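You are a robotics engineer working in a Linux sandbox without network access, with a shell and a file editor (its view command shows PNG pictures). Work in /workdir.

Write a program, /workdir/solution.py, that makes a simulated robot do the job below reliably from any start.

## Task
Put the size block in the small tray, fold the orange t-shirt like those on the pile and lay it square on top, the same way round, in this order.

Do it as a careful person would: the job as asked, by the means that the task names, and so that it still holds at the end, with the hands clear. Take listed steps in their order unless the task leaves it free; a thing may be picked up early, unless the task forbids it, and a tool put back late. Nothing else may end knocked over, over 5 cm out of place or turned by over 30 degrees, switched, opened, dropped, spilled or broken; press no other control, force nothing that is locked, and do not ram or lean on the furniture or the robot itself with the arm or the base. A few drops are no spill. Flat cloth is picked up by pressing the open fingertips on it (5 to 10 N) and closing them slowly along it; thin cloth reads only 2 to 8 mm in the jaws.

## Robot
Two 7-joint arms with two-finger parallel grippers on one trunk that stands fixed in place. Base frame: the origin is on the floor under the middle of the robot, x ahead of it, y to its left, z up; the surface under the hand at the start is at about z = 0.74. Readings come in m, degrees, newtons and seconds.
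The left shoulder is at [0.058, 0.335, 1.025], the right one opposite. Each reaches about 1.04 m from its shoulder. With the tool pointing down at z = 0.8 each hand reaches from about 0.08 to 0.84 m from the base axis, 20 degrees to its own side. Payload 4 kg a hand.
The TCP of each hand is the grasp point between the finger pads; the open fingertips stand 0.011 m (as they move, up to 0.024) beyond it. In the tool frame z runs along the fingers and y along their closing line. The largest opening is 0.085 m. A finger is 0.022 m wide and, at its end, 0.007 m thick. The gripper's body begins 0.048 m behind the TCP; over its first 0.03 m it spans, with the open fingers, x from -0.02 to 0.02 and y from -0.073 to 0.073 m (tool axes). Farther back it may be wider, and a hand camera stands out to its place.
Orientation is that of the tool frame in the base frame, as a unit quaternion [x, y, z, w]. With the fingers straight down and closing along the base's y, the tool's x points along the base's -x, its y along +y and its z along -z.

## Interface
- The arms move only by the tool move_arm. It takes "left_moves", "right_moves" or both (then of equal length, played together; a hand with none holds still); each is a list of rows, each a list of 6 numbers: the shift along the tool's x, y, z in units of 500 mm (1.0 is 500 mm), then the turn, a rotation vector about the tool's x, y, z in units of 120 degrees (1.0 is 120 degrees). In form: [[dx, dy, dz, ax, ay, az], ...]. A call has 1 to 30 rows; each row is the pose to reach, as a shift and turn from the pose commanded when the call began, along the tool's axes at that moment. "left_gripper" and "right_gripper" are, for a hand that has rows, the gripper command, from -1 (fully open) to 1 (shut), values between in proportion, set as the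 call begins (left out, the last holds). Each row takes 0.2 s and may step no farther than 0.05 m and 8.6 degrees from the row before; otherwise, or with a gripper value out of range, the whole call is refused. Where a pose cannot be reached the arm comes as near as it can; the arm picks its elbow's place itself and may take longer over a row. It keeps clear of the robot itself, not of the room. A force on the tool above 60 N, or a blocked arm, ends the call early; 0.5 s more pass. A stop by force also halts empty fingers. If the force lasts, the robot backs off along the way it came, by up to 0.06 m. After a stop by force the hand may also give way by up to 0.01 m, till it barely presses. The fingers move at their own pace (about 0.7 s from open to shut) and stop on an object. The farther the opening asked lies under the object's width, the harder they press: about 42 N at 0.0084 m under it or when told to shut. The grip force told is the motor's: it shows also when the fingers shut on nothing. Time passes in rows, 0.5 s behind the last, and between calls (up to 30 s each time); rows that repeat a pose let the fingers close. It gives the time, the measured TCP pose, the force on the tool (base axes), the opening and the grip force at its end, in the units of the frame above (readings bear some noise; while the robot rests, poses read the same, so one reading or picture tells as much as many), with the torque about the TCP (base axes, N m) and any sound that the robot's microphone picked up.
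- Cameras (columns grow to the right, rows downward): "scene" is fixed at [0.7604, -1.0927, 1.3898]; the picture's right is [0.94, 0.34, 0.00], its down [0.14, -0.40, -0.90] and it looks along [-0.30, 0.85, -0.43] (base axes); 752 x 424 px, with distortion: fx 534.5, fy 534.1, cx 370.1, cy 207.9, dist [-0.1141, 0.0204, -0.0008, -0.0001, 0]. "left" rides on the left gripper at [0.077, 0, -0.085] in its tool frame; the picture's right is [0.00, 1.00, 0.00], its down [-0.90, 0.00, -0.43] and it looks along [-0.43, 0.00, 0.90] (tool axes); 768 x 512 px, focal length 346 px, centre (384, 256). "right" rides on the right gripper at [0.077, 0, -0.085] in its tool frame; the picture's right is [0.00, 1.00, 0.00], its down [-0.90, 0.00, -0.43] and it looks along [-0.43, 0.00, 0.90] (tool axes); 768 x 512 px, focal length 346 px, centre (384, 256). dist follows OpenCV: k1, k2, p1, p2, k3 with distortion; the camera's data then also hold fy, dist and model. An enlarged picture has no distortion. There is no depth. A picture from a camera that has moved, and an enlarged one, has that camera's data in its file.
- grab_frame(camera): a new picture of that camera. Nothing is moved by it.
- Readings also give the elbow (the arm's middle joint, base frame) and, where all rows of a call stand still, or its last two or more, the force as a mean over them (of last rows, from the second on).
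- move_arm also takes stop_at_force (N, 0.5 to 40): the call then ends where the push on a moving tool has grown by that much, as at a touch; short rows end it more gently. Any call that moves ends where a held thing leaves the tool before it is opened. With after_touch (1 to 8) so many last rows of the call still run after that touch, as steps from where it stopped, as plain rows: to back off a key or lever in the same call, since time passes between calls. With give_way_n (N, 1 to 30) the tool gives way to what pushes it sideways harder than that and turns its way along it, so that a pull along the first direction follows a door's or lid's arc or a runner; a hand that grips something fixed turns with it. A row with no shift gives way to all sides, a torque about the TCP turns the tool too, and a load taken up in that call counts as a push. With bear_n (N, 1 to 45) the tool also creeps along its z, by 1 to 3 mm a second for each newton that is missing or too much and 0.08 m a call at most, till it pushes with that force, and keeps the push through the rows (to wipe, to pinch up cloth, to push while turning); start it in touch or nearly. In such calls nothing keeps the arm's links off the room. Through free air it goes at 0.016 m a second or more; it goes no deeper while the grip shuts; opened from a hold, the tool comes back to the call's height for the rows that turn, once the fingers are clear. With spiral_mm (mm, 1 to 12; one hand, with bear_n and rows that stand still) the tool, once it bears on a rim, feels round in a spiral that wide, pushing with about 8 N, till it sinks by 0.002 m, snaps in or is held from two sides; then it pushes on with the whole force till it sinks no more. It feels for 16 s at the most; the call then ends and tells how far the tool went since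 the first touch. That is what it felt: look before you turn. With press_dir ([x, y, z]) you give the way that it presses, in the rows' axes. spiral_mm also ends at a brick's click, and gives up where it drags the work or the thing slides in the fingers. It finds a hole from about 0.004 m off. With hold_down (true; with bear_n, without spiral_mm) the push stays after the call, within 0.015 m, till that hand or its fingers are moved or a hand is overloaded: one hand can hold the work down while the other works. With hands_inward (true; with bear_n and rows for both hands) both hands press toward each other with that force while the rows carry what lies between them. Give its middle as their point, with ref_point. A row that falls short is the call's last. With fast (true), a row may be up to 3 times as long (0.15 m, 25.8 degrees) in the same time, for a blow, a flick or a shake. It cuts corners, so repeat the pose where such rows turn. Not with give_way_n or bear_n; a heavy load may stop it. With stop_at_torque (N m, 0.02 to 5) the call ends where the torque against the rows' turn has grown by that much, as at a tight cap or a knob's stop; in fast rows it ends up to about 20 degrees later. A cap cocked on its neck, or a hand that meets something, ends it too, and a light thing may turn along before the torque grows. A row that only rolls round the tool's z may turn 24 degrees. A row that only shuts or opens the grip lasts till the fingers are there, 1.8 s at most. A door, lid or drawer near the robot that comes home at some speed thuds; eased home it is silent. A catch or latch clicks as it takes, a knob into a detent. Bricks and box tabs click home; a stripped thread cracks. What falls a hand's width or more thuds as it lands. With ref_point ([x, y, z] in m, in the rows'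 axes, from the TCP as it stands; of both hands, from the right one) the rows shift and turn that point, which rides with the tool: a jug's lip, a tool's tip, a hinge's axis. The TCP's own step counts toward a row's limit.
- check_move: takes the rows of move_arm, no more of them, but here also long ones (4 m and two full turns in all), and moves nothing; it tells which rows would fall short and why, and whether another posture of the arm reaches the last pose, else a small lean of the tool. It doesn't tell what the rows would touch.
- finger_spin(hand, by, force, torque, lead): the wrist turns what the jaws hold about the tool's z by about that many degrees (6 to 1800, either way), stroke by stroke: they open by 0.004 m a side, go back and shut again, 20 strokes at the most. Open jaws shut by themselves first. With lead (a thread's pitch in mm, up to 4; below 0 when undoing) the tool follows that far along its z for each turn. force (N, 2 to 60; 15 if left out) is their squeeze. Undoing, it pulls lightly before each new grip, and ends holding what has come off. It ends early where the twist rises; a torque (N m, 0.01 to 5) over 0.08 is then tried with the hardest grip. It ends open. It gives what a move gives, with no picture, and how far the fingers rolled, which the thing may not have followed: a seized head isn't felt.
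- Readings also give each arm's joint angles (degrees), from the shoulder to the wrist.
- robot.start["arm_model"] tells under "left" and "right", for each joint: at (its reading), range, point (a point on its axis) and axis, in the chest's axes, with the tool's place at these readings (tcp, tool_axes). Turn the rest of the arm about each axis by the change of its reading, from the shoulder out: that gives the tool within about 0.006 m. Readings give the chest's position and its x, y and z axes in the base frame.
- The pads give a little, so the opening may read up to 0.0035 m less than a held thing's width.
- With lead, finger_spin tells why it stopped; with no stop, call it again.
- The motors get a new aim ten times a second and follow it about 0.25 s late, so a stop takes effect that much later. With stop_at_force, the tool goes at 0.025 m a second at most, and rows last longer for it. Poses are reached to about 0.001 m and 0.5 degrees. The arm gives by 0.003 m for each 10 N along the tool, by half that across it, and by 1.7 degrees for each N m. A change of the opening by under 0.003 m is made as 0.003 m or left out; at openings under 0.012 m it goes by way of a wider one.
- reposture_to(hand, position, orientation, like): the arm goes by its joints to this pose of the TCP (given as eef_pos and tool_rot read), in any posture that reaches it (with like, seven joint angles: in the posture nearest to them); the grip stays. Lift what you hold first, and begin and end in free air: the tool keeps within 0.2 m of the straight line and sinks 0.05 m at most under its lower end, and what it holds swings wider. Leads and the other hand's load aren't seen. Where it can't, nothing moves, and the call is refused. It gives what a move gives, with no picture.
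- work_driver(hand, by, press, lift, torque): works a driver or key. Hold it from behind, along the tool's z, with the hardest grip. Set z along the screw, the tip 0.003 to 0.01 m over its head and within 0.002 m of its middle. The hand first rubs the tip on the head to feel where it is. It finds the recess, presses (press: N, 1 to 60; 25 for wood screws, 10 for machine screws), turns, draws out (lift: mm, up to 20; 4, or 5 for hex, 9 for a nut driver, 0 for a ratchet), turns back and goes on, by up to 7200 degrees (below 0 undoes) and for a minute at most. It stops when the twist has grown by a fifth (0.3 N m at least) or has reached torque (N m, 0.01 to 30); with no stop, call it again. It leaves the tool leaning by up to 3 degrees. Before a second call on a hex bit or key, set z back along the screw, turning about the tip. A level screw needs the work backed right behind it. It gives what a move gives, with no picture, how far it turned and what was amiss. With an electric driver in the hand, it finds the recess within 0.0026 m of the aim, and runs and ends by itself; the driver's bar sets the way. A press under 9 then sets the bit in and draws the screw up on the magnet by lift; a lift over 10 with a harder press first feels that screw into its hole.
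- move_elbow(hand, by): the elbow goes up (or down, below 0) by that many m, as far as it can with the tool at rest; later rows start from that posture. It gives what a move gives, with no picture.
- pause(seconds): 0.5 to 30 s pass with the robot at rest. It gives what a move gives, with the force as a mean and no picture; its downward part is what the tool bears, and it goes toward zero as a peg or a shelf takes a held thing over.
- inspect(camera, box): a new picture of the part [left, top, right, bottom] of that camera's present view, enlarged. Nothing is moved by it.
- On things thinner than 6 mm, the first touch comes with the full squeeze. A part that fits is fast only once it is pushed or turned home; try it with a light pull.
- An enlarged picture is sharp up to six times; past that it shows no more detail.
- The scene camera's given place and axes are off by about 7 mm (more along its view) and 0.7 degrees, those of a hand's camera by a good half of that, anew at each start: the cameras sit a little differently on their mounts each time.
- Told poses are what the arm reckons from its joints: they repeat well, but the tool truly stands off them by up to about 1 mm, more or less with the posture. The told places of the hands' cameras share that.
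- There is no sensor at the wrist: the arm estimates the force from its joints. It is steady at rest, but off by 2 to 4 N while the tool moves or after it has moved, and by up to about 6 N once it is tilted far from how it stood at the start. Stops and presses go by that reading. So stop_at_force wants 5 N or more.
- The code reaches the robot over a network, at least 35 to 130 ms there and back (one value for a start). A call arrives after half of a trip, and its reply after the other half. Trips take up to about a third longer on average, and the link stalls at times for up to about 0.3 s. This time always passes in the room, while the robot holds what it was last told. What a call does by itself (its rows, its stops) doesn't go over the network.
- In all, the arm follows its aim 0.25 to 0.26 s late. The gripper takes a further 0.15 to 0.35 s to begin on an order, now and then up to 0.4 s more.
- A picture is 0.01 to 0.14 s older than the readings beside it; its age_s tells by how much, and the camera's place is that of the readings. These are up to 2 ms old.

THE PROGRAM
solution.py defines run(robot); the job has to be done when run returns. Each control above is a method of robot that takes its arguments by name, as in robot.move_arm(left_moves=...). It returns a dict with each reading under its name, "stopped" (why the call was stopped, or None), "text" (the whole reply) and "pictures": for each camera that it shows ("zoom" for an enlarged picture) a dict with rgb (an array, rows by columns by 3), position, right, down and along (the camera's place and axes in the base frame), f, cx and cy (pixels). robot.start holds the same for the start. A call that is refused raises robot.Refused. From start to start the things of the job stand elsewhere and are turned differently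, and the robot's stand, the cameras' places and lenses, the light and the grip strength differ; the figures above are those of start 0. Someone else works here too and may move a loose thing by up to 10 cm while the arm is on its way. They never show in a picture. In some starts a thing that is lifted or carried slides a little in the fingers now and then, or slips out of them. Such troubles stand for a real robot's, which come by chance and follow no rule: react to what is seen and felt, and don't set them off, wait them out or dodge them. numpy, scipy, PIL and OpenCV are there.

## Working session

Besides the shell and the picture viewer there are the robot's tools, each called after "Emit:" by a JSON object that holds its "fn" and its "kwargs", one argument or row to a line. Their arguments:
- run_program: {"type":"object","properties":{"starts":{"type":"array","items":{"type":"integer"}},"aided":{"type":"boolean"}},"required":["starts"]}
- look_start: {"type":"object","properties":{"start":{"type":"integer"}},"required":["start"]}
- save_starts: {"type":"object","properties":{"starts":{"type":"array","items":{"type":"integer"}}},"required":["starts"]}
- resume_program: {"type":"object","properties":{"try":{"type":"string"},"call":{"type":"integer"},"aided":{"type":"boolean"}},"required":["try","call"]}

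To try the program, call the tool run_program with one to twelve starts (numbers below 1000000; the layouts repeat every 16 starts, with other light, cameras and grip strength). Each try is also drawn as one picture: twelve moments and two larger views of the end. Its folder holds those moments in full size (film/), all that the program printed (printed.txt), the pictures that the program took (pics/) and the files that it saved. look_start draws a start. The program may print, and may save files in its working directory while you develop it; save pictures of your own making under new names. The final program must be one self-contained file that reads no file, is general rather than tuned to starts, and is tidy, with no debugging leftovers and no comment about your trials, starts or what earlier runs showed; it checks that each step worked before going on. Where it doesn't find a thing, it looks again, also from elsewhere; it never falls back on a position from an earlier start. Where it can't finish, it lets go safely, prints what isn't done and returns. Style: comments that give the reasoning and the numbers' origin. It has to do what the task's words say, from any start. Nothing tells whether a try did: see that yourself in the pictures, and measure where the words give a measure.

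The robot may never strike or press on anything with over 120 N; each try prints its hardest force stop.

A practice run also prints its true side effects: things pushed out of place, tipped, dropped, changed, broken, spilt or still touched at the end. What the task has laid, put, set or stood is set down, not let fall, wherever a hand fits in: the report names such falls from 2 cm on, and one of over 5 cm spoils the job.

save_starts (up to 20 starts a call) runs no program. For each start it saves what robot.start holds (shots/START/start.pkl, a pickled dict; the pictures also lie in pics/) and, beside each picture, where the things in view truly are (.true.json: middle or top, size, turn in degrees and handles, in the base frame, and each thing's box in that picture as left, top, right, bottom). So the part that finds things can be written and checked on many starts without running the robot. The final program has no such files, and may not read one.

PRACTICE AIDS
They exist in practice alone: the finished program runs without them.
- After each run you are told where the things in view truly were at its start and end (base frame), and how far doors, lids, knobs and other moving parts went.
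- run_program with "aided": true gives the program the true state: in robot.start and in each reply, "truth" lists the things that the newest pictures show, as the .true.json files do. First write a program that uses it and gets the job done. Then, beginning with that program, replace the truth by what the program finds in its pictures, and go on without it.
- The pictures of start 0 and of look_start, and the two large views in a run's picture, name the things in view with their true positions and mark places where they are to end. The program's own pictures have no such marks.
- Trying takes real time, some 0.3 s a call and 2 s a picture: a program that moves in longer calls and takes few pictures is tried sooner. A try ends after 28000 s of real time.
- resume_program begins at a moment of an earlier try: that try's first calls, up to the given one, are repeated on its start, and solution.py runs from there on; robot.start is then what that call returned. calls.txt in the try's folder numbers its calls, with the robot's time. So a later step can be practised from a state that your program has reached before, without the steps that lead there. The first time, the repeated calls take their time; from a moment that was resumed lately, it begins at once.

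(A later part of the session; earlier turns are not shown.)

```bash
cd /workdir; wc -l parts/*; cat mk.sh; cat parts/00_trace* parts/10_motion*
```

```text
   27 parts/00_trace.py
  196 parts/10_motion.py
  189 parts/20_sight.py
   57 parts/30_hands.py
  341 parts/40_bench.py
  438 parts/50_shirt.py
   27 parts/90_run.py
   16 parts/x0.py
   10 parts/x1.py
   24 parts/x2.py
   30 parts/x3.py
   32 parts/x4.py
   13 parts/x4b.py
   28 parts/x5.py
   19 parts/xs.py
 1447 total
cat parts/00_trace.py parts/[1-8]*.py parts/${1:-90_run}.py > solution.py; python -m py_compile solution.py
import time as _time, sys as _sys
_T0=_time.time(); _LOG=[]
def log(*a):
    if not _LOG: _LOG.append(open('log.txt','w'))
    print(*a,file=_LOG[0],flush=True)
def swivel(s,h):
    R=Rotation.from_quat(s[h+'_tool_rot']).as_matrix(); w=unit(np.array(s[h+'_eef_pos'])-WRIST*R[:,2]-SHOULDER[h]); e=np.array(s[h+'_elbow'])-SHOULDER[h]
    up=unit(UP-w[2]*w); return SIDE[h]*np.degrees(np.arctan2(e@np.cross(up,w),e@up))
def trace(A,tag):
    s=A.state
    extra=[l[l.find('(row'):] if '(row' in l else l for l in s['text'].split('\n') if 'short' in l or 'sound' in l or 'heard' in l]
    log('   %5.1f w%4.0f %s'%(s['clock'],_time.time()-_T0,tag),s['stopped'] or '',*['|%s %.3f %.3f %.3f F%s w%.1f q%s s%.0f'%(h[0],*s[h+'_eef_pos'],s[h+'_force'][2],1000*s[h+'_width'],','.join('%.0f'%q for q in s[h+'_joint angles']),swivel(s,h)) for h in ('left','right')],*extra)
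def truth(A,name='orange t-shirt'):
    for t in A.state.get('truth',[]):
        if t['name']==name: return t
def snap(A,size=0.42):
    c=A.robot.start.get('pictures',{}).get('scene')
    if not c: return
    d=(A.pos('left')+A.pos('right'))/2; d[2]=(d[2]+0.76)/2; d=d-c['position']; z=d@c['along']
    u,v,r=c['cx']+c['f']*(d@c['right'])/z,c['cy']+c['f']*(d@c['down'])/z,c['f']*size/z/1.5
    try: A.robot.inspect(camera='scene',box=[int(max(u-r,0)),int(max(v-0.8*r,0)),int(min(u+r,751)),int(min(v+0.8*r,423))])
    except A.robot.Refused as e: log('snap',e)
def end_views(job):
    if job.pile_print is None: return
    A=job.arms; A.move({'left':[job.stand_by('left')]})
    for aside in (0.06,-0.06,0): A.move({'right':[camera_pose(job.pile.centre+[-0.03,aside],0.45,0,20)]},jaws={'right':OPEN},rest=1); job.view('right')
    for head in (-60,60): A.move({'right':[camera_pose(job.pile.centre-0.28*way(head),0.3,head,60)]},rest=1); job.view('right')
import itertools

import cv2
import numpy as np
from scipy import ndimage, optimize
from scipy.spatial.transform import Rotation

HANDS = ('left', 'right')
SIDE = {'left': 1.0, 'right': -1.0}
OTHER = {'left': 'right', 'right': 'left'}
UP = np.array([0.0, 0.0, 1.0])
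TABLE = 0.74
OPEN = 0.085
SHOULDER = {h: np.array([0.058, 0.335 * SIDE[h], 1.025]) for h in HANDS}
UPPER_ARM, FOREARM, WRIST = 0.421, 0.3145, 0.3095
REACH = (0.262, 0.71)
CAMERA = np.array([0.077, 0.0, -0.085])
POSTURE = [-24, 26, -96, 75, 46, 97, -61]
HEADS = (-150, 100)


class Trouble(Exception):
    """A step that cannot be done."""


def unit(v):
    return np.asarray(v, float) / max(np.linalg.norm(v), 1e-9)


def way(angle):
    return np.array([np.cos(np.radians(angle)), np.sin(np.radians(angle))])


def bearing(v):
    return float(np.degrees(np.arctan2(v[1], v[0])))


def wrap(angle, period=360.0):
    return (angle + period / 2) % period - period / 2


def across(v):
    return np.array([-v[1], v[0]])


def at(xy, height):
    return np.array([xy[0], xy[1], TABLE + height])


def frame(head=0.0, lean=0.0):
    return Rotation.from_euler('ZY', [head, -lean], degrees=True).as_matrix() @ np.diag([1.0, -1.0, -1.0])


def strain(hand, p, R):
    """Above 0 where the wrist would be too far from the shoulder, too near to it, or bent too sharply."""
    arm = p - WRIST * R[:, 2] - SHOULDER[hand]
    span = np.linalg.norm(arm)
    along = arm / span
    lift = unit(UP - along[2] * along)
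    sag = np.arccos(np.clip((span ** 2 + FOREARM ** 2 - UPPER_ARM ** 2) / (2 * span * FOREARM), -1, 1))
    forearm = along * np.cos(sag) - lift * np.sin(sag)
    bend = np.arccos(np.clip(forearm @ R[:, 2], -1, 1))
    return max(span - REACH[1], REACH[0] - span, 0.3 * (bend - np.radians(100)))


def eased(hand, p, R):
    """R, tipped away from the shoulder or toward it as far as the arm needs to get to p."""
    if strain(hand, p, R) <= 0:
        return R
    ray = unit(p - SHOULDER[hand])
    turn = unit(np.cross(R[:, 2], ray))
    cramped = np.linalg.norm(p - WRIST * R[:, 2] - SHOULDER[hand]) < REACH[0]
    turn *= -0.7 if cramped else np.arccos(np.clip(R[:, 2] @ ray, -1, 1))
    low, high = 0.0, 0.9
    for _ in range(9):
        mid = (low + high) / 2
        low, high = (mid, high) if strain(hand, p, Rotation.from_rotvec(turn * mid).as_matrix() @ R) > 0 else (low, mid)
    return Rotation.from_rotvec(turn * high).as_matrix() @ R


def apart(A, B):
    return np.degrees(np.arccos(np.clip((np.sum(A * B) - 1) / 2, -1, 1)))


def between(a, b, share):
    turn = Rotation.from_matrix(a[1].T @ b[1]).as_rotvec()
    return a[0] + share * (b[0] - a[0]), a[1] @ Rotation.from_rotvec(share * turn).as_matrix()


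def rolled(R, axis, angle):
    return Rotation.from_rotvec(np.radians(angle) * np.r_[axis, 0.0]).as_matrix() @ R


class Arms:
    def __init__(self, robot):
        self.robot = robot
        self.state = dict(robot.start)

    def pos(self, hand):
        return np.array(self.state[hand + '_eef_pos'], float)

    def rot(self, hand):
        return Rotation.from_quat(self.state[hand + '_tool_rot']).as_matrix()

    def width(self, hand):
        return self.state[hand + '_width']

    def holds(self, hand):
        return self.width(hand) > 0.0007 and self.state[hand + '_gripper_force'] > 5

    def swing_out(self, hand):
        """Keeps the elbow swung outward by 30 to 80 degrees about the line from shoulder to wrist.

        Left to itself it wanders inward; the upper arm then circles the vertical and winds joint 1 to its end.
        """
        along = unit(self.pos(hand) - WRIST * self.rot(hand)[:, 2] - SHOULDER[hand])
        top = unit(UP - along[2] * along)
        elbow = self.state[hand + '_elbow'] - SHOULDER[hand]
        up, out = elbow @ top, SIDE[hand] * elbow @ np.cross(top, along)
        swing = np.degrees(np.arctan2(out, up))
        if (swing < 3 or self.state[hand + '_joint angles'][1] < 0) and self.pos(hand)[2] > TABLE + 0.3 and not self.holds(hand):
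            self.repose(hand, self.pos(hand), self.rot(hand))
        elif swing > 0 and not 30 < swing < 80 and self.pos(hand)[2] > TABLE + 0.09:
            by = (np.hypot(up, out) * np.cos(np.radians(50)) - up) * top[2]
            self.state.update(self.robot.move_elbow(hand=hand, by=float(np.sign(by) * max(abs(by), 0.02))))
            trace(self, 'elbow %.3f' % by)

    def play(self, rows, jaws=None, **options):
        for hand, poses in rows.items():
            p0, R0 = self.pos(hand), self.rot(hand)
            options[hand + '_moves'] = [
                np.r_[R0.T @ (p - p0) / 0.5, Rotation.from_matrix(R0.T @ R).as_rotvec(degrees=True) / 120].tolist()
                for p, R in poses]
            if jaws and hand in jaws:
                options[hand + '_gripper'] = float(np.clip(1 - 2 * jaws[hand] / 0.085, -1, 1))
        self.state.update(self.robot.move_arm(**options))
        trace(self, 'move %d rows' % len(poses))
        return not self.state['stopped'] and 'short by' not in self.state['text']

    def move(self, paths, speed=0.5, jaws=None, rest=0, soft=False, **options):
        """paths: {hand: [(p, R), ...]}"""
        for hand in paths:
            if not self.holds(hand):
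                self.swing_out(hand)
        now = {h: (self.pos(h), self.rot(h)) for h in paths}
        fine = {h: [now[h]] for h in paths}
        for i in range(len(next(iter(paths.values())))):
            goal = {h: (now[h][0] if paths[h][i][0] is None else np.asarray(paths[h][i][0], float),
                        now[h][1] if paths[h][i][1] is None else paths[h][i][1]) for h in paths}
            n = 1 + int(max(max(np.linalg.norm(goal[h][0] - now[h][0]) / 0.006, apart(goal[h][1], now[h][1]) / 1.5) for h in paths))
            share = np.arange(1, n + 1)[:, None] / n
            for h in paths:
                turn = Rotation.from_matrix(now[h][1].T @ goal[h][1]).as_rotvec()
                fine[h] += [(p, eased(h, p, R)) for p, R in zip(now[h][0] + share * (goal[h][0] - now[h][0]),
                                                                now[h][1] @ Rotation.from_rotvec(share * turn).as_matrix())]
            now = goal
        fast = speed > 0.22
        step, swing = 0.2 * speed, 20.0 if fast else 6.5
        cost = np.cumsum(np.max([[0.0] + [max(np.linalg.norm(b[0] - a[0]) / step, apart(a[1], b[1]) / swing)
                                          for a, b in zip(f, f[1:])] for f in fine.values()], axis=0))
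        n = max(1, int(np.ceil(cost[-1] * (1.5 if soft else 1))))
        share = np.arange(1, n + 1) / n
        if soft:
            share = share - 0.5 * np.sin(2 * np.pi * share) / (2 * np.pi)
        picks = np.interp(np.r_[share, np.ones(rest)] * cost[-1], cost + 1e-9 * np.arange(len(cost)), np.arange(len(cost)))
        rows = {h: [between(f[int(k)], f[min(int(k) + 1, len(f) - 1)], k % 1) for k in picks] for h, f in fine.items()}
        if fast:
            options['fast'] = True
        for first in range(0, len(picks), 30):
            if not self.play({h: rows[h][first:first + 30] for h in paths}, jaws, **options):
                return False
        return True

    def hold(self, hands, rows=1, jaws=None, **options):
        for hand in hands:
            options[hand + '_moves'] = [[0.0] * 6] * rows
            if jaws is not None:
                options[hand + '_gripper'] = float(np.clip(1 - 2 * jaws / 0.085, -1, 1))
        self.state.update(self.robot.move_arm(**options))
        trace(self, 'hold %s' % jaws)

    def rise(self, hands, height=0.16):
        """Lifts those of the hands that are low straight up, over everything on the table."""
        low = [h for h in hands if self.pos(h)[2] < TABLE + height - 0.03]
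        if low:
            self.move({h: [(at(self.pos(h), height), None)] for h in low})

    def repose(self, hand, p, R):
        like = POSTURE[:6] + [POSTURE[6] - SIDE[hand] * wrap(bearing(R[:, 1]) + 90)]
        try:
            self.state.update(self.robot.reposture_to(hand=hand, position=p.tolist(), like=like,
                                                      orientation=Rotation.from_matrix(R).as_quat().tolist()))
        except self.robot.Refused as refusal:
            log('refused', refusal)
        trace(self, 'repose')
```

```bash
cd /workdir; cat parts/20_sight*
```

```text
# ---------------------------------------------------------------- sight

# Pictures are laid onto a map of the table with 2 mm cells, about a pixel from the survey height.
# It covers all that the arms can reach.
CELL = 0.002
MAP_CORNER = np.array([1.12, 0.8])
GRID = MAP_CORNER - CELL * np.moveaxis(np.indices((520, 900)), 0, -1)


def cells(xy):
    """(column, row) in the map."""
    return ((MAP_CORNER - np.asarray(xy, float)) / CELL)[..., ::-1]


def sample(layer, xy):
    return ndimage.map_coordinates(layer, np.moveaxis(cells(xy), -1, 0)[::-1], order=1, mode='nearest')


def filled(polygon):
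    corners = np.round(cells(polygon) * 8).astype(np.int32)
    return cv2.fillPoly(np.zeros(GRID.shape[:2], np.uint8), [corners], 1, shift=3) > 0


def hull(points):
    return cv2.convexHull(np.asarray(points, np.float32))[:, 0].astype(float)


def outside(mask):
    """Distance to the mask's outline, below 0 inside."""
    out, within = (cv2.distanceTransform(m.astype(np.uint8), cv2.DIST_L2, 5).clip(0, 999) for m in (~mask, mask))
    return (out - within - 0.5 * np.sign(out - within)) * CELL


def grown(mask, by):
    return outside(mask) < by


def area(mask):
    return np.count_nonzero(mask) * CELL ** 2


def largest(mask, least):
    """The largest patch of the mask, its holes filled; None if it covers under `least` m^2."""
    labels, count = ndimage.label(mask)
    if count:
        patch = labels == 1 + np.bincount(labels.ravel())[1:].argmax()
        if area(patch) >= least:
            return ndimage.binary_fill_holes(patch)
    return None


def outline(mask):
    found = cv2.findContours(mask.astype(np.uint8), cv2.RETR_EXTERNAL, cv2.CHAIN_APPROX_NONE)[0]
    return MAP_CORNER - CELL * max(found, key=len)[:, 0, ::-1]


class Box:
    """A rectangle seen from above; half holds its half sizes along and across its bearing."""

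    def __init__(self, centre, angle, half=(0, 0)):
        self.centre, self.angle, self.half = np.array(centre, float), float(angle), np.array(half, float)
        self.axes = np.array([way(angle), way(angle + 90)])

    @classmethod
    def fit(cls, mask):
        """The rectangle that most of the outline lies on, with its bearing along the longer side."""
        points = outline(mask)
        centre, size, angle = cv2.minAreaRect(points.astype(np.float32))
        best = optimize.least_squares(lambda q: cls(q[:2], q[2] * 500, q[3:]).distance(points),
                                      [*centre, angle / 500, size[0] / 2, size[1] / 2], loss='cauchy', f_scale=0.003).x
        box = cls(best[:2], best[2] * 500, best[3:] + CELL / 2)
        return box if box.half[0] >= box.half[1] else box.facing(box.angle + 90)

    def facing(self, angle):
        """The same rectangle, with that one of its four bearings which is nearest to the angle."""
        quarters = round(wrap(angle - self.angle) / 90)
        return Box(self.centre, wrap(self.angle + 90 * quarters), self.half[::-1] if quarters % 2 else self.half)

    def point(self, along, aside=0.0):
        return self.place([along, aside])

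    def place(self, local):
        return self.centre + np.asarray(local) @ self.axes

    def local(self, xy):
        return (np.asarray(xy) - self.centre) @ self.axes.T

    def corners(self, margin=0.0):
        return self.centre + np.array([[1, 1], [1, -1], [-1, -1], [-1, 1]]) * (self.half + margin) @ self.axes

    def distance(self, xy):
        return (np.abs(self.local(xy)) - self.half).max(-1)


class View:
    """One picture of a hand's camera, split into layers that are above 0 where their colour shows."""

    def __init__(self, picture, jaws, grey=None, mount=np.zeros(6)):
        """mount: how the camera is shifted and turned from its told place, in its own axes."""
        told = np.array([picture['right'], picture['down'], picture['along']], float)
        self.eye = picture['position'] + mount[:3] @ told
        self.axes = Rotation.from_rotvec(mount[3:]).as_matrix().T @ told
        lens = np.array([[picture['f'], 0, picture['cx']], [0, picture['f'], picture['cy']], [0, 0, 1]], float)
        self.projection = lens @ self.axes
        rgb = cv2.GaussianBlur(np.asarray(picture['rgb'])[..., :3].astype(np.float32), (0, 0), 0.7) + 1
        rows, columns = np.indices(rgb.shape[:2])
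        down, aside = (rows - picture['cy']) / picture['f'], np.abs(columns - picture['cx']) / picture['f']
        # The fingers fill the lower part of the picture; wide open, they leave a gap in the middle.
        clear = (down < 0.12) | (aside < 0.27) & (down < 0.55) if jaws > 0.08 else down < 0.07
        # The table is grey, so its colour tells the camera's cast.
        if grey is None:
            pale = (down < 0.07) & (aside < 0.5) & (rgb.min(-1) > 0.65 * rgb.max(-1))
            grey = np.median(rgb[pale], axis=0) if pale.any() else np.full(3, 128, np.float32)
        self.grey = grey
        r, g, b = np.moveaxis(rgb / grey, -1, 0)
        warm, red = (r - b) / (r + b), (r - g) / (r + g)
        # The cloth reads warm 0.48 and red 0.28, the table 0, floor and wall warm 0.1 and more.
        # Each threshold lies half way, where the edge between two colours is.
        orange = np.minimum(red / 0.15, warm / 0.24) - 1
        # The print's green is 1.15 times the red of the cloth around it, the table's only 0.75 times.
        cloth = (orange > 0).astype(np.float32)
        around = (cv2.blur(r * cloth, (31, 31)) + 0.01) / (cv2.blur(cloth, (31, 31)) + 0.001)
        self.layers = {
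            'clear': clear - 0.5,
            'orange': orange,
            'yellow': np.minimum(warm - 0.14, g - b - 0.58 * (r - b)),
            'blue': -warm - 0.14,
            'white': g - 0.93 * around,
            'bare': np.minimum(0.055 - np.abs(cv2.blur(warm, (3, 3))), g - 0.35)}

    def plan(self, layer, height):
        """Where on the map the layer shows, if it lies that high above the table."""
        ground = np.column_stack([[0, -CELL, 0], [-CELL, 0, 0], at(MAP_CORNER, height) - self.eye])
        return cv2.warpPerspective(self.layers[layer].astype(np.float32), self.projection @ ground, GRID.shape[1::-1],
                                   flags=cv2.INTER_LINEAR | cv2.WARP_INVERSE_MAP, borderValue=-1) > 0

    def shadow(self, points, top, height):
        """The part of the map at that height which an upright prism hides from this camera."""
        spread = (self.eye[2] - TABLE - height) / (self.eye[2] - TABLE - top)
        return filled(hull(np.vstack([points, self.eye[:2] + spread * (points - self.eye[:2])])))


def merged(views, layer, height, hidden=None):
    """What the views show of a layer. Two cameras disagree by some mm; their outlines are averaged."""
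    seen = [v.plan('clear', height) for v in views]
    if hidden is not None:
        seen = [s & ~v.shadow(*hidden, height) for s, v in zip(seen, views)]
    masks = [v.plan(layer, height) & s for s, v in zip(seen, views)]
    anywhere = np.any(masks, axis=0)
    return sum(outside(np.where(s, m, anywhere)) for s, m in zip(seen, masks)) < 0


def mount_error(sightings):
    """The shift and turn of a camera on its mount that make its rays to one mark meet; None if they don't.

    sightings: (view, the point on its ray where the mark seemed to be). Rays are trusted to 0.7 mm;
    the mount is off by about 3 mm and 0.3 degrees about each axis.
    """
    def misses(q):
        turn = Rotation.from_rotvec(q[3:6]).as_matrix()
        return np.concatenate([np.cross(v.axes @ (q[6:] - v.eye) - q[:3], turn @ v.axes @ unit(seen - v.eye))
                               for v, seen in sightings])

    start = np.r_[np.zeros(6), np.mean([seen for _, seen in sightings], axis=0)]
    best = optimize.least_squares(lambda q: np.r_[misses(q) / 0.0007, q[:3] / 0.003, q[3:6] / 0.005], start,
                                  loss='soft_l1', f_scale=2, x_scale=0.001).x
    log('mount', best[:3] * 1000, np.degrees(best[3:6]), best[6:], 1000 * np.linalg.norm(misses(best).reshape(-1, 3), axis=1))
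    return best[:6] if np.abs(misses(best)).max() < 0.004 else None


def table_top(views):
    """The table, whose edges run along the base's axes: scanned outward from under the hands."""
    seen = np.sum([v.plan('clear', 0) for v in views], axis=0)
    top = np.sum([v.plan('clear', 0) & (v.plan('bare', 0) | v.plan('orange', 0) | v.plan('blue', 0)) for v in views], axis=0)
    middle = np.mean([v.eye[:2] for v in views], axis=0) + [0.08, -0.1]
    column, row = cells(middle).astype(int)

    def run(share, start):
        off = np.flatnonzero(np.r_[True, share < 0.6, True]) - 1
        return off[off < start].max() + 0.5, off[off > start].min() - 0.5

    columns = slice(column - 175, column + 175)
    ends = run(top[:, columns].sum(1) / seen[:, columns].sum(1).clip(1), row)
    rows = slice(int(ends[0]), int(ends[1]))
    far, near = MAP_CORNER[0] - CELL * np.array(ends)
    left, right = MAP_CORNER[1] - CELL * np.array(run(top[rows].sum(0) / seen[rows].sum(0).clip(1), column))
    return Box([(far + near) / 2, (left + right) / 2], 0, [(far - near) / 2, (left - right) / 2])
```

```bash
cd /workdir; cat parts/30_hands* parts/40_bench*
```

```text
# ---------------------------------------------------------------- handling cloth

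TIPS = 0.024  # The fingertips stand this far beyond the TCP when the jaws are half open or less.
JAWS = 0.04


def stances(hand, xy, heads, least=20, turn=0.0):
    """Those heads from which the hand gets to xy and can go on to turn so far, each with the lean that it needs.

    The lean of 20 degrees brings the camera in over the fingers, away from the wall and the other hand.
    """
    for head in wrap(np.asarray(heads, float)):
        if all(HEADS[0] <= a * SIDE[hand] <= HEADS[1] for a in (head, head + turn)):
            for lean in [*range(least, 65, 5), *range(least - 5, -1, -5)]:
                if strain(hand, at(xy, TIPS), frame(head, lean)) <= 0:
                    yield head, lean
                    break


def stance(hand, xy, edge, turn=0.0):
    """(head, lean) for a pinch at xy whose jaws close as squarely as they can across an edge of that bearing."""
    found = list(stances(hand, xy, edge + np.arange(0, 360, 7.5), turn=turn))
    if not found:
        raise Trouble('a place on the table is out of reach')
    return min(found, key=lambda s: abs(wrap(s[0] - edge, 180)) + 0.7 * abs(s[1] - 20) + 0.05 * abs(s[0] + 60 * SIDE[hand]))


def pinch(arms, grips, jaws=JAWS, thick=0.004, ground=0.0):
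    """Presses the open fingertips on the cloth with 7 N and shuts them along it. grips: {hand: (xy, R)}"""
    arms.move({h: [(at(xy, ground + 0.11), R)] for h, (xy, R) in grips.items()}, jaws=dict.fromkeys(grips, jaws))
    if not arms.move({h: [(at(xy, ground + thick + TIPS + 0.003), R)] for h, (xy, R) in grips.items()}, speed=0.2):
        raise Trouble('the hands did not get to the cloth')
    press = unit(sum(R.T @ -UP for _, R in grips.values())).tolist()
    arms.hold(grips, rows=5, bear_n=7, press_dir=press)
    arms.hold(grips, jaws=0.0, bear_n=7, press_dir=press)
    check_hold(arms, grips)


def check_hold(arms, hands):
    """Cloth reads 2 mm or more in the jaws, and empty jaws next to nothing."""
    if any(arms.width(h) < 0.001 for h in hands):
        raise Trouble('the fingers are empty')


def carry(arms, paths, **options):
    """Moves hands that hold something; a call ends by itself where it slips out."""
    if not arms.move(paths, **options):
        raise Trouble('a move was cut short (%s)' % (arms.state['stopped'] or 'out of reach'))
    check_hold(arms, paths)


def release(arms, hands, jaws=0.025):
    """Opens just enough to let go, so that the fingers don't spread the cloth, and draws them out upward."""
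    arms.hold(hands, jaws=jaws)
    arms.move({h: [(arms.pos(h) + 0.07 * UP, None)] for h in hands}, speed=0.2)


# ---------------------------------------------------------------- the table and the hard things on it

RIM = 0.016  # Height of the tray.
BLOCK = 0.018  # Thickness of the block.
LANE = 0.30  # Half the shirt's span over the sleeves, and 3 cm to spare.


def camera_pose(xy, height, head=0.0, lean=22.0):
    """The TCP's pose that puts the hand's camera above xy."""
    R = frame(head, lean)
    return at(xy, height) - R @ CAMERA, R


class Bench:
    """Looks at the table, and handles the block and the tray."""

    def __init__(self, robot):
        self.arms = Arms(robot)
        self.grey, self.mount = {}, dict.fromkeys(HANDS, np.zeros(6))
        self.table = self.pile = self.pile_top = self.pile_print = self.tray_home = None
        self.tray_aside = False

    @property
    def near(self):
        return self.table.centre[0] - self.table.half[0]

    @property
    def lane(self):
        """y of the line along which the shirt is worked: as near to the pile as the sleeves allow."""
        return self.pile.corners()[:, 1].max() + LANE

    def view(self, hand):
        self.arms.state.update(self.arms.robot.grab_frame(camera=hand))
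        view = View(self.arms.state['pictures'][hand], self.arms.width(hand), self.grey.get(hand), self.mount[hand])
        self.grey[hand] = view.grey
        return view

    def survey(self, y, ahead=0.2, height=0.58, lean=22.0):
        """Both cameras look down from either side of y, so far ahead of the table's near edge."""
        poses = {h: camera_pose([self.near + ahead, y + 0.14 * SIDE[h]], height, 0, lean) for h in HANDS}
        self.arms.rise(HANDS)
        # Turning a hand on its way up would draw the elbow inward.
        if any(self.arms.pos(h)[2] < TABLE + 0.3 and apart(self.arms.rot(h), poses[h][1]) > 45 for h in HANDS):
            self.arms.move({h: [(poses[h][0] + [0, 0.04 * SIDE[h], -0.1], None)] for h in HANDS})
        self.arms.move({h: [poses[h]] for h in HANDS}, jaws=dict.fromkeys(HANDS, OPEN), rest=1)
        return [self.view(h) for h in HANDS]

    def stand_by(self, hand):
        """The pose in which a hand leaves the table to the other."""
        return np.array([0.38, 0.58 * SIDE[hand], 1.2]), frame(0, 10)

    def let_go(self):
        """Sets whatever the hands hold down on the free middle of the table, and lifts them clear."""
        arms = self.arms
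        held = [h for h in HANDS if arms.holds(h)]
        if len(held) == 1:
            free = OTHER[held[0]]
            arms.hold([free], jaws=JAWS)
            arms.rise([free])
            arms.move({free: [self.stand_by(free)]})
        if held:
            middle = np.mean([arms.pos(h)[:2] for h in held], axis=0)
            shift = np.array([self.near + 0.2, self.lane if self.pile_print is not None else self.table.centre[1]]) - middle
            # What is still on the table is let go where it is.
            if max(arms.pos(h)[2] for h in held) > TABLE + 0.06:
                arms.move({h: [(at(arms.pos(h)[:2] + shift, z), None) for z in (max(arms.pos(h)[2] - TABLE, 0.15), 0.1)] for h in held}, speed=0.2)
                arms.move({h: [(at(arms.pos(h), 0.024), None)] for h in held}, speed=0.05, stop_at_force=6)
            arms.hold(held, jaws=min(OPEN, max(arms.width(h) for h in held) + 0.02))
        arms.rise(HANDS)

    def sweep(self, first):
        """Surveys from more and more places, for as long as the caller goes on looking."""
        for aside, ahead in ((first, 0.2), (-first, 0.2), (first, 0.1), (0.0, 0.3), (1.5 * first, 0.3), (-first, 0.1)):
            yield self.survey(self.table.centre[1] + aside, ahead)

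    def get_ready(self):
        """Brings both arms into a posture from which the wrists can turn both ways, and measures the table."""
        arms = self.arms
        poses = {h: camera_pose([0.45, 0.17 * SIDE[h]], 0.62, 0, 20) for h in HANDS}
        arms.move({h: [(np.array([0.42, 0.28 * SIDE[h], 1.2]), None)] for h in HANDS})
        for hand in HANDS:
            arms.repose(hand, *poses[hand])
        views = []
        for lean in (18, 40):
            arms.move({h: [camera_pose([0.45, 0.17 * SIDE[h]], 0.62, 0, lean)] for h in HANDS},
                      jaws=dict.fromkeys(HANDS, OPEN), rest=1)
            views += [self.view(h) for h in HANDS]
        self.table = table_top(views)
        log('table', self.table.centre - self.table.half, self.table.centre + self.table.half)
        if self.table.half.min() < 0.25:
            raise Trouble('the table was not made out')

    def tray_in(self, views):
        blue = largest(merged(views, 'blue', RIM) & self.above_table(0), 0.002)
        tray = blue is not None and Box.fit(filled(hull(GRID[blue])))
        whole = tray and np.any([v.plan('clear', RIM) for v in views], axis=0)[grown(blue, 0.004)].all()
        return tray if whole and 0.035 < tray.half.min() and tray.half.max() < 0.07 else None

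    def above_table(self, height):
        """The part of the map where something that high is seen against the table, not the floor or the wall."""
        return filled(self.table.corners(-0.004 - 0.9 * height))

    def block_in(self, views, height):
        yellow = largest(merged(views, 'yellow', height) & self.above_table(height), 0.0006)
        block = yellow is not None and Box.fit(filled(hull(GRID[yellow])))
        return block if block and block.half.max() < 0.04 else None

    def find_tray(self):
        for views in self.sweep(0.25):
            tray = self.tray_in(views)
            if tray:
                return tray
        raise Trouble('the tray was not found')

    def find_block(self):
        """The block's top and its height: the one at which both cameras see yellow in the same place."""
        heights = np.arange(0.01, 0.14, 0.005)
        for views in self.sweep(0.25 if self.pile else -0.2):
            shared = [area(views[0].plan('yellow', h) & views[1].plan('yellow', h) & self.above_table(h)) for h in heights]
            height = heights[np.argmax(shared)]
            block = max(shared) > 0.0005 and self.block_in(views, height)
            if block:
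                return block, height
        raise Trouble('the block was not found')

    def close_look(self, hand, xy, height, head, find):
        """Looks at a thing from 0.26 m above, and follows it until it lies where the last look put it."""
        def look(distance):
            # The thing is kept 15 degrees above the picture's middle: half way from the fingers to the upper border.
            poses = [camera_pose(xy - distance * np.tan(np.radians(lean - 10)) * way(head), height + distance, head, lean)
                     for lean in (15, 5, 25, 35, 45)]
            self.arms.move({hand: [min(poses, key=lambda pose: max(strain(hand, *pose), 0))]}, speed=0.22 if self.arms.holds(hand) else 0.5, rest=1)
            return find([self.view(hand)])

        for _ in range(4):
            box = look(0.26)
            log('  close look', xy, box and (box.centre, box.angle, box.half))
            if box and np.linalg.norm(box.centre - xy) < 0.02:
                return box
            box = box or look(0.45)
            if not box:
                break
            xy = box.centre
        raise Trouble('a thing is no longer where it was seen')

    def pick_block(self, block, height, lean):
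        """Takes the block by two sides with the right hand. Returns the height of what it lay on."""
        arms, hand = self.arms, 'right'
        radial = block.facing(bearing(block.centre - SHOULDER[hand][:2])).angle
        head = next((a for a in (radial, radial + 90, radial - 90) if HEADS[0] <= -a <= HEADS[1]
                     and strain(hand, at(block.centre, height), frame(a, lean)) <= 0), radial)
        arms.move({'left': [self.stand_by('left')], hand: [camera_pose(block.centre, height + 0.3, head, lean)]},
                  jaws={hand: OPEN})
        block = self.close_look(hand, block.centre, height, head, lambda v: self.block_in(v, height)).facing(head)
        # The leaning fingertips reach ahead of the TCP; they are to close on the block's middle.
        xy, R = block.point(-0.014 * np.sin(np.radians(lean))), frame(block.angle, lean)
        span = 2 * block.half[1]
        arms.move({hand: [(at(xy, height + 0.04), R)]}, speed=0.2, jaws={hand: span + 0.025})
        arms.move({hand: [(at(xy, max(height - 0.03, 0.012)), R)]}, speed=0.05, stop_at_force=5)
        felt = arms.pos(hand)[2] - TABLE
        arms.move({hand: [(at(xy, felt + 0.007), R)]}, speed=0.05)
        arms.hold([hand], jaws=0.0)
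        carry(arms, {hand: [(at(xy, max(felt, 0.09) + 0.06), R)]}, speed=0.15)
        if arms.width(hand) < 0.012:
            raise Trouble('the block is not in the fingers')
        return felt - 0.019

    def set_block(self, tray, lean):
        """Sets the block down in the tray, lengthwise where the arm's reach allows it."""
        arms, hand = self.arms, 'right'
        held = arms.width(hand)

        def best_head(tray):
            radial = bearing(tray.centre - SHOULDER[hand][:2])
            heads = [a for a in radial + np.arange(-50, 50, 2.5) if strain(hand, at(tray.centre, 0.025), frame(a, lean)) <= 0]
            return min(heads or [radial], key=lambda a: abs(wrap(a - tray.angle, 90)) + 0.1 * abs(wrap(a - tray.angle - 90, 180)))

        # The way over passes 4 cm above the heap.
        head = best_head(tray)
        carry(arms, {hand: [(at(tray.centre - 0.11 * way(head), 0.15), frame(head, lean))]}, speed=0.22, soft=True)
        tray = self.close_look(hand, tray.centre, 0.04, head, self.tray_in)
        head = best_head(tray)
        xy, R = tray.centre - 0.014 * np.sin(np.radians(lean)) * way(head), frame(head, lean)
        carry(arms, {hand: [(at(xy, 0.13), R), (at(xy, 0.05), R)]}, speed=0.2)
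        arms.move({hand: [(at(xy, 0.012), R)]}, speed=0.05, stop_at_force=5)
        release(arms, [hand], held + 0.011)
        return tray

    def block_to_tray(self):
        for _ in range(5):
            try:
                tray = self.find_tray()
                block, height = self.find_block()
                log('tray', tray.centre, tray.angle, tray.half, 'block', block.centre, block.angle, block.half, height)
                if height < 0.045 and tray.distance(block.corners()).max() < 0.005:
                    return block
                # The block stays level, so it is picked with the lean that the far tray will need.
                radial = bearing(tray.centre - SHOULDER['right'][:2])
                lean = min([s[1] + 5 for s in stances('right', tray.centre, [radial], least=20)] + [55])
                ground = self.pick_block(block, height, lean)
                if self.pile is None:
                    self.pile, self.pile_top = block, ground
                self.set_block(tray, lean)
            except Trouble as trouble:
                log('trouble', trouble)
                self.let_go()
        raise Trouble('the block is not in the tray')

    def look_down(self, xy, height):
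        """The right camera's view from above xy, with the left hand out of its way."""
        self.arms.rise(HANDS)
        self.arms.move({'right': [camera_pose(xy, height, 0, 16)], 'left': [camera_pose([0.45, max(xy[1] + 0.35, 0)], 0.58)]},
                       jaws=dict.fromkeys(HANDS, OPEN), rest=1)
        return self.view('right')

    def measure_pile(self):
        """The top shirt's rectangle, with its bearing toward the collar.

        From right above, the lower shirts hide behind the top one. The print lies toward the folded end.
        """
        centre, middle = self.pile.centre, self.pile_top - 0.012
        for ahead, height in ((-0.05, 0.5), (-0.05, 0.5), (-0.1, 0.55), (-0.03, 0.48)):
            view = self.look_down(centre + [ahead, 0], height)
            orange = view.plan('orange', middle) & view.plan('clear', middle)
            whole = ndimage.binary_fill_holes(orange)
            # Shrinking by 4 cm parts the pile from cloth that touches it.
            core = largest(grown(whole, -0.04) & (np.linalg.norm(GRID - centre, axis=-1) < 0.15), 0.01)
            if core is None:
                continue
            pile = Box.fit(whole & grown(core, 0.052))
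            marks = GRID[view.plan('white', self.pile_top) & (pile.distance(GRID) < -0.02)]
            moved, centre = np.linalg.norm(pile.centre - centre), pile.centre
            log('pile', pile.centre, pile.angle, pile.half, len(marks), marks.mean(0) if len(marks) else 0, self.pile_top)
            if moved < 0.04 and len(marks) > 50:
                # The rounded edges stand out by some mm beyond the rectangle that most of the outline lies on.
                self.pile = Box(pile.centre, pile.angle, pile.half + 0.004).facing(bearing(pile.centre - marks.mean(0)))
                self.pile_print = marks.mean(0)
                return
        raise Trouble('the pile was not made out')

    def feel_pile(self):
        """Finds the pile's height by touching its middle."""
        arms, xy, R = self.arms, self.pile.centre, frame(0, 20)
        arms.move({'right': [(at(xy, 0.14), R)]}, jaws={'right': JAWS})
        arms.move({'right': [(at(xy, 0.04), R)]}, speed=0.05, stop_at_force=5)
        log('felt', self.pile_top, arms.pos('right')[2] - TABLE - TIPS)
        self.pile_top = arms.pos('right')[2] - TABLE - TIPS
        arms.rise(['right'], 0.25)

    def calibrate(self, block):
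        """Finds how the cameras sit on their mounts: the left looks at the block from several sides, the right at the print."""
        marks = {'left': (block.centre, BLOCK + 0.004, 'yellow'), 'right': (self.pile_print, self.pile_top, 'white')}
        sightings = {h: [] for h in HANDS}
        for head, height, offset in ((0, 0.22, (-0.04, 0)), (85, 0.22, (0, -0.04)), (85, 0.46, (-0.18, -0.1)), (0, 0.46, (-0.2, -0.17)),
                                     (0, 0.46, (-0.12, 0.17)), (-85, 0.46, (-0.18, 0.1)), (-85, 0.22, (0, 0.04))):
            self.arms.move({h: [camera_pose(np.maximum(xy + offset, [min(xy[0] - 0.04, 0.36), -1]), z + height, head, 20)]
                            for h, (xy, z, _) in marks.items()}, rest=2)
            for hand, (xy, z, layer) in marks.items():
                view = self.view(hand)
                spots = view.plan(layer, z) & (np.linalg.norm(GRID - xy, axis=-1) < 0.075)
                if area(spots) > 0.0008:
                    spots = filled(hull(GRID[spots]))
                    if view.plan('clear', z)[grown(spots, 0.004)].all():
                        sightings[hand].append((view, at(GRID[spots].mean(0), z)))
        for hand in HANDS:
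            error = mount_error(sightings[hand]) if len(sightings[hand]) >= 4 else None
            if error is not None:
                self.mount[hand] = error

    def slide_tray(self, tray, goal):
        """The left hand takes the tray by a wall, beside the block, and slides it to the goal (a Box)."""
        arms, hand = self.arms, 'left'
        arms.rise(HANDS)
        head = bearing(tray.centre - SHOULDER[hand][:2]) / 2
        arms.move({hand: [camera_pose(tray.centre, 0.4, head, 15)], 'right': [self.stand_by('right')]}, jaws={hand: OPEN})
        tray = self.close_look(hand, tray.centre, RIM, head, self.tray_in)
        block = self.block_in([self.view(hand)], BLOCK + 0.004)
        if not block or tray.distance(block.centre) > 0:
            raise Trouble('the block is not in the tray')
        turn, options = wrap(goal.angle - tray.angle, 180), []
        for quarter in range(4):
            here = tray.facing(tray.angle + 90 * quarter)
            there = Box(goal.centre, here.angle + turn, here.half)
            for side, along in itertools.product((-1, 1), (-1, -0.5, 0, 0.5, 1)):
                # The finger is 22 mm wide and stays 12 mm from the corner; the wall is 3 mm thick.
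                spot = along * (here.half[0] - 0.028), side * (here.half[1] - 0.002)
                finger = [here.point(spot[0] + a, spot[1] - side * 0.016) for a in (-0.012, 0, 0.012)]
                leans = [s[1] for box in (here, there) for s in stances(hand, box.point(*spot), [box.angle], least=10)]
                if len(leans) == 2:
                    room = min(block.distance(finger).min(), 0.012)
                    options.append((room - 0.0002 * max(leans) - 0.001 * abs(along), here, there, spot, max(leans)))
        if not options:
            raise Trouble('the tray is out of reach')
        _, here, there, spot, lean = max(options, key=lambda o: o[0])
        log('  tray grip', _, here.angle, spot, lean, turn)
        spot = spot[0] - TIPS * np.sin(np.radians(lean)) * 0.7, spot[1]
        R, grip = frame(here.angle, lean), TIPS + 0.008
        arms.move({hand: [(at(here.point(*spot), 0.11), R), (at(here.point(*spot), grip + 0.022), R)]}, speed=0.2, jaws={hand: 0.018})
        arms.move({hand: [(at(here.point(*spot), grip), R)]}, speed=0.05, stop_at_force=5)
        if arms.pos(hand)[2] - TABLE < grip + 0.005:
            arms.hold([hand], jaws=0.0)
            if arms.width(hand) > 0.0007:
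                arms.move({hand: [(at(there.point(*spot), grip + 0.001), frame(there.angle, lean))]}, speed=0.12, soft=True)
        release(arms, [hand], 0.016)

    def bring_tray(self, goal):
        for _ in range(4):
            tray = self.find_tray()
            log('tray', tray.centre, tray.angle, 'goal', goal.centre, goal.angle)
            if np.linalg.norm(tray.centre - goal.centre) < 0.018 and abs(wrap(tray.angle - goal.angle, 180)) < 12:
                return
            self.slide_tray(tray, goal)
        raise Trouble('the tray could not be slid')

    def make_room(self):
        """Slides the tray out of the place where the shirt will be spread, by as little as will do."""
        tray = self.find_tray()
        square = Box(tray.centre, 90 * round(tray.angle / 90), tray.half)
        x, y = GRID[..., 0] - self.near, GRID[..., 1] - self.lane
        free = outside((y < 0.21) | (y < LANE - 0.01) & (x < 0.33))
        spots = GRID[::5, ::5].reshape(-1, 2)
        corners = spots[:, None] + square.corners() - tray.centre
        # It stays 1.5 cm inside the table's edges, and leaves the hand 6 cm to the wall.
        fits = (self.table.distance(corners).max(1) < -0.015) & (corners[..., 0].max(1) < self.near + 2 * self.table.half[0] - 0.06)
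        room = np.minimum(sample(free, corners).min(1), 0.025)
        best = np.argmax(np.where(fits, room - 0.04 * np.linalg.norm(spots - tray.centre, axis=1), -9))
        log('lane', self.lane, 'room now', sample(free, tray.corners()).min(), 'then', room[best], spots[best])
        if sample(free, tray.corners()).min() < min(0.005, room[best] - 0.01):
            self.tray_home, self.tray_aside = self.tray_home or tray, True
            self.bring_tray(Box(spots[best], square.angle, tray.half))

    def restore_tray(self, cloth=None):
        """Slides the tray back, unless points of the cloth are in the way; it may stop 2.5 cm short of its place for them."""
        for short in (0.0, 0.012, 0.025):
            if self.tray_aside:
                goal = Box(self.tray_home.centre + [0, short], self.tray_home.angle, self.tray_home.half)
                if cloth is None or goal.distance(cloth).min() > 0.008:
                    self.bring_tray(goal)
                    self.tray_aside = False
```

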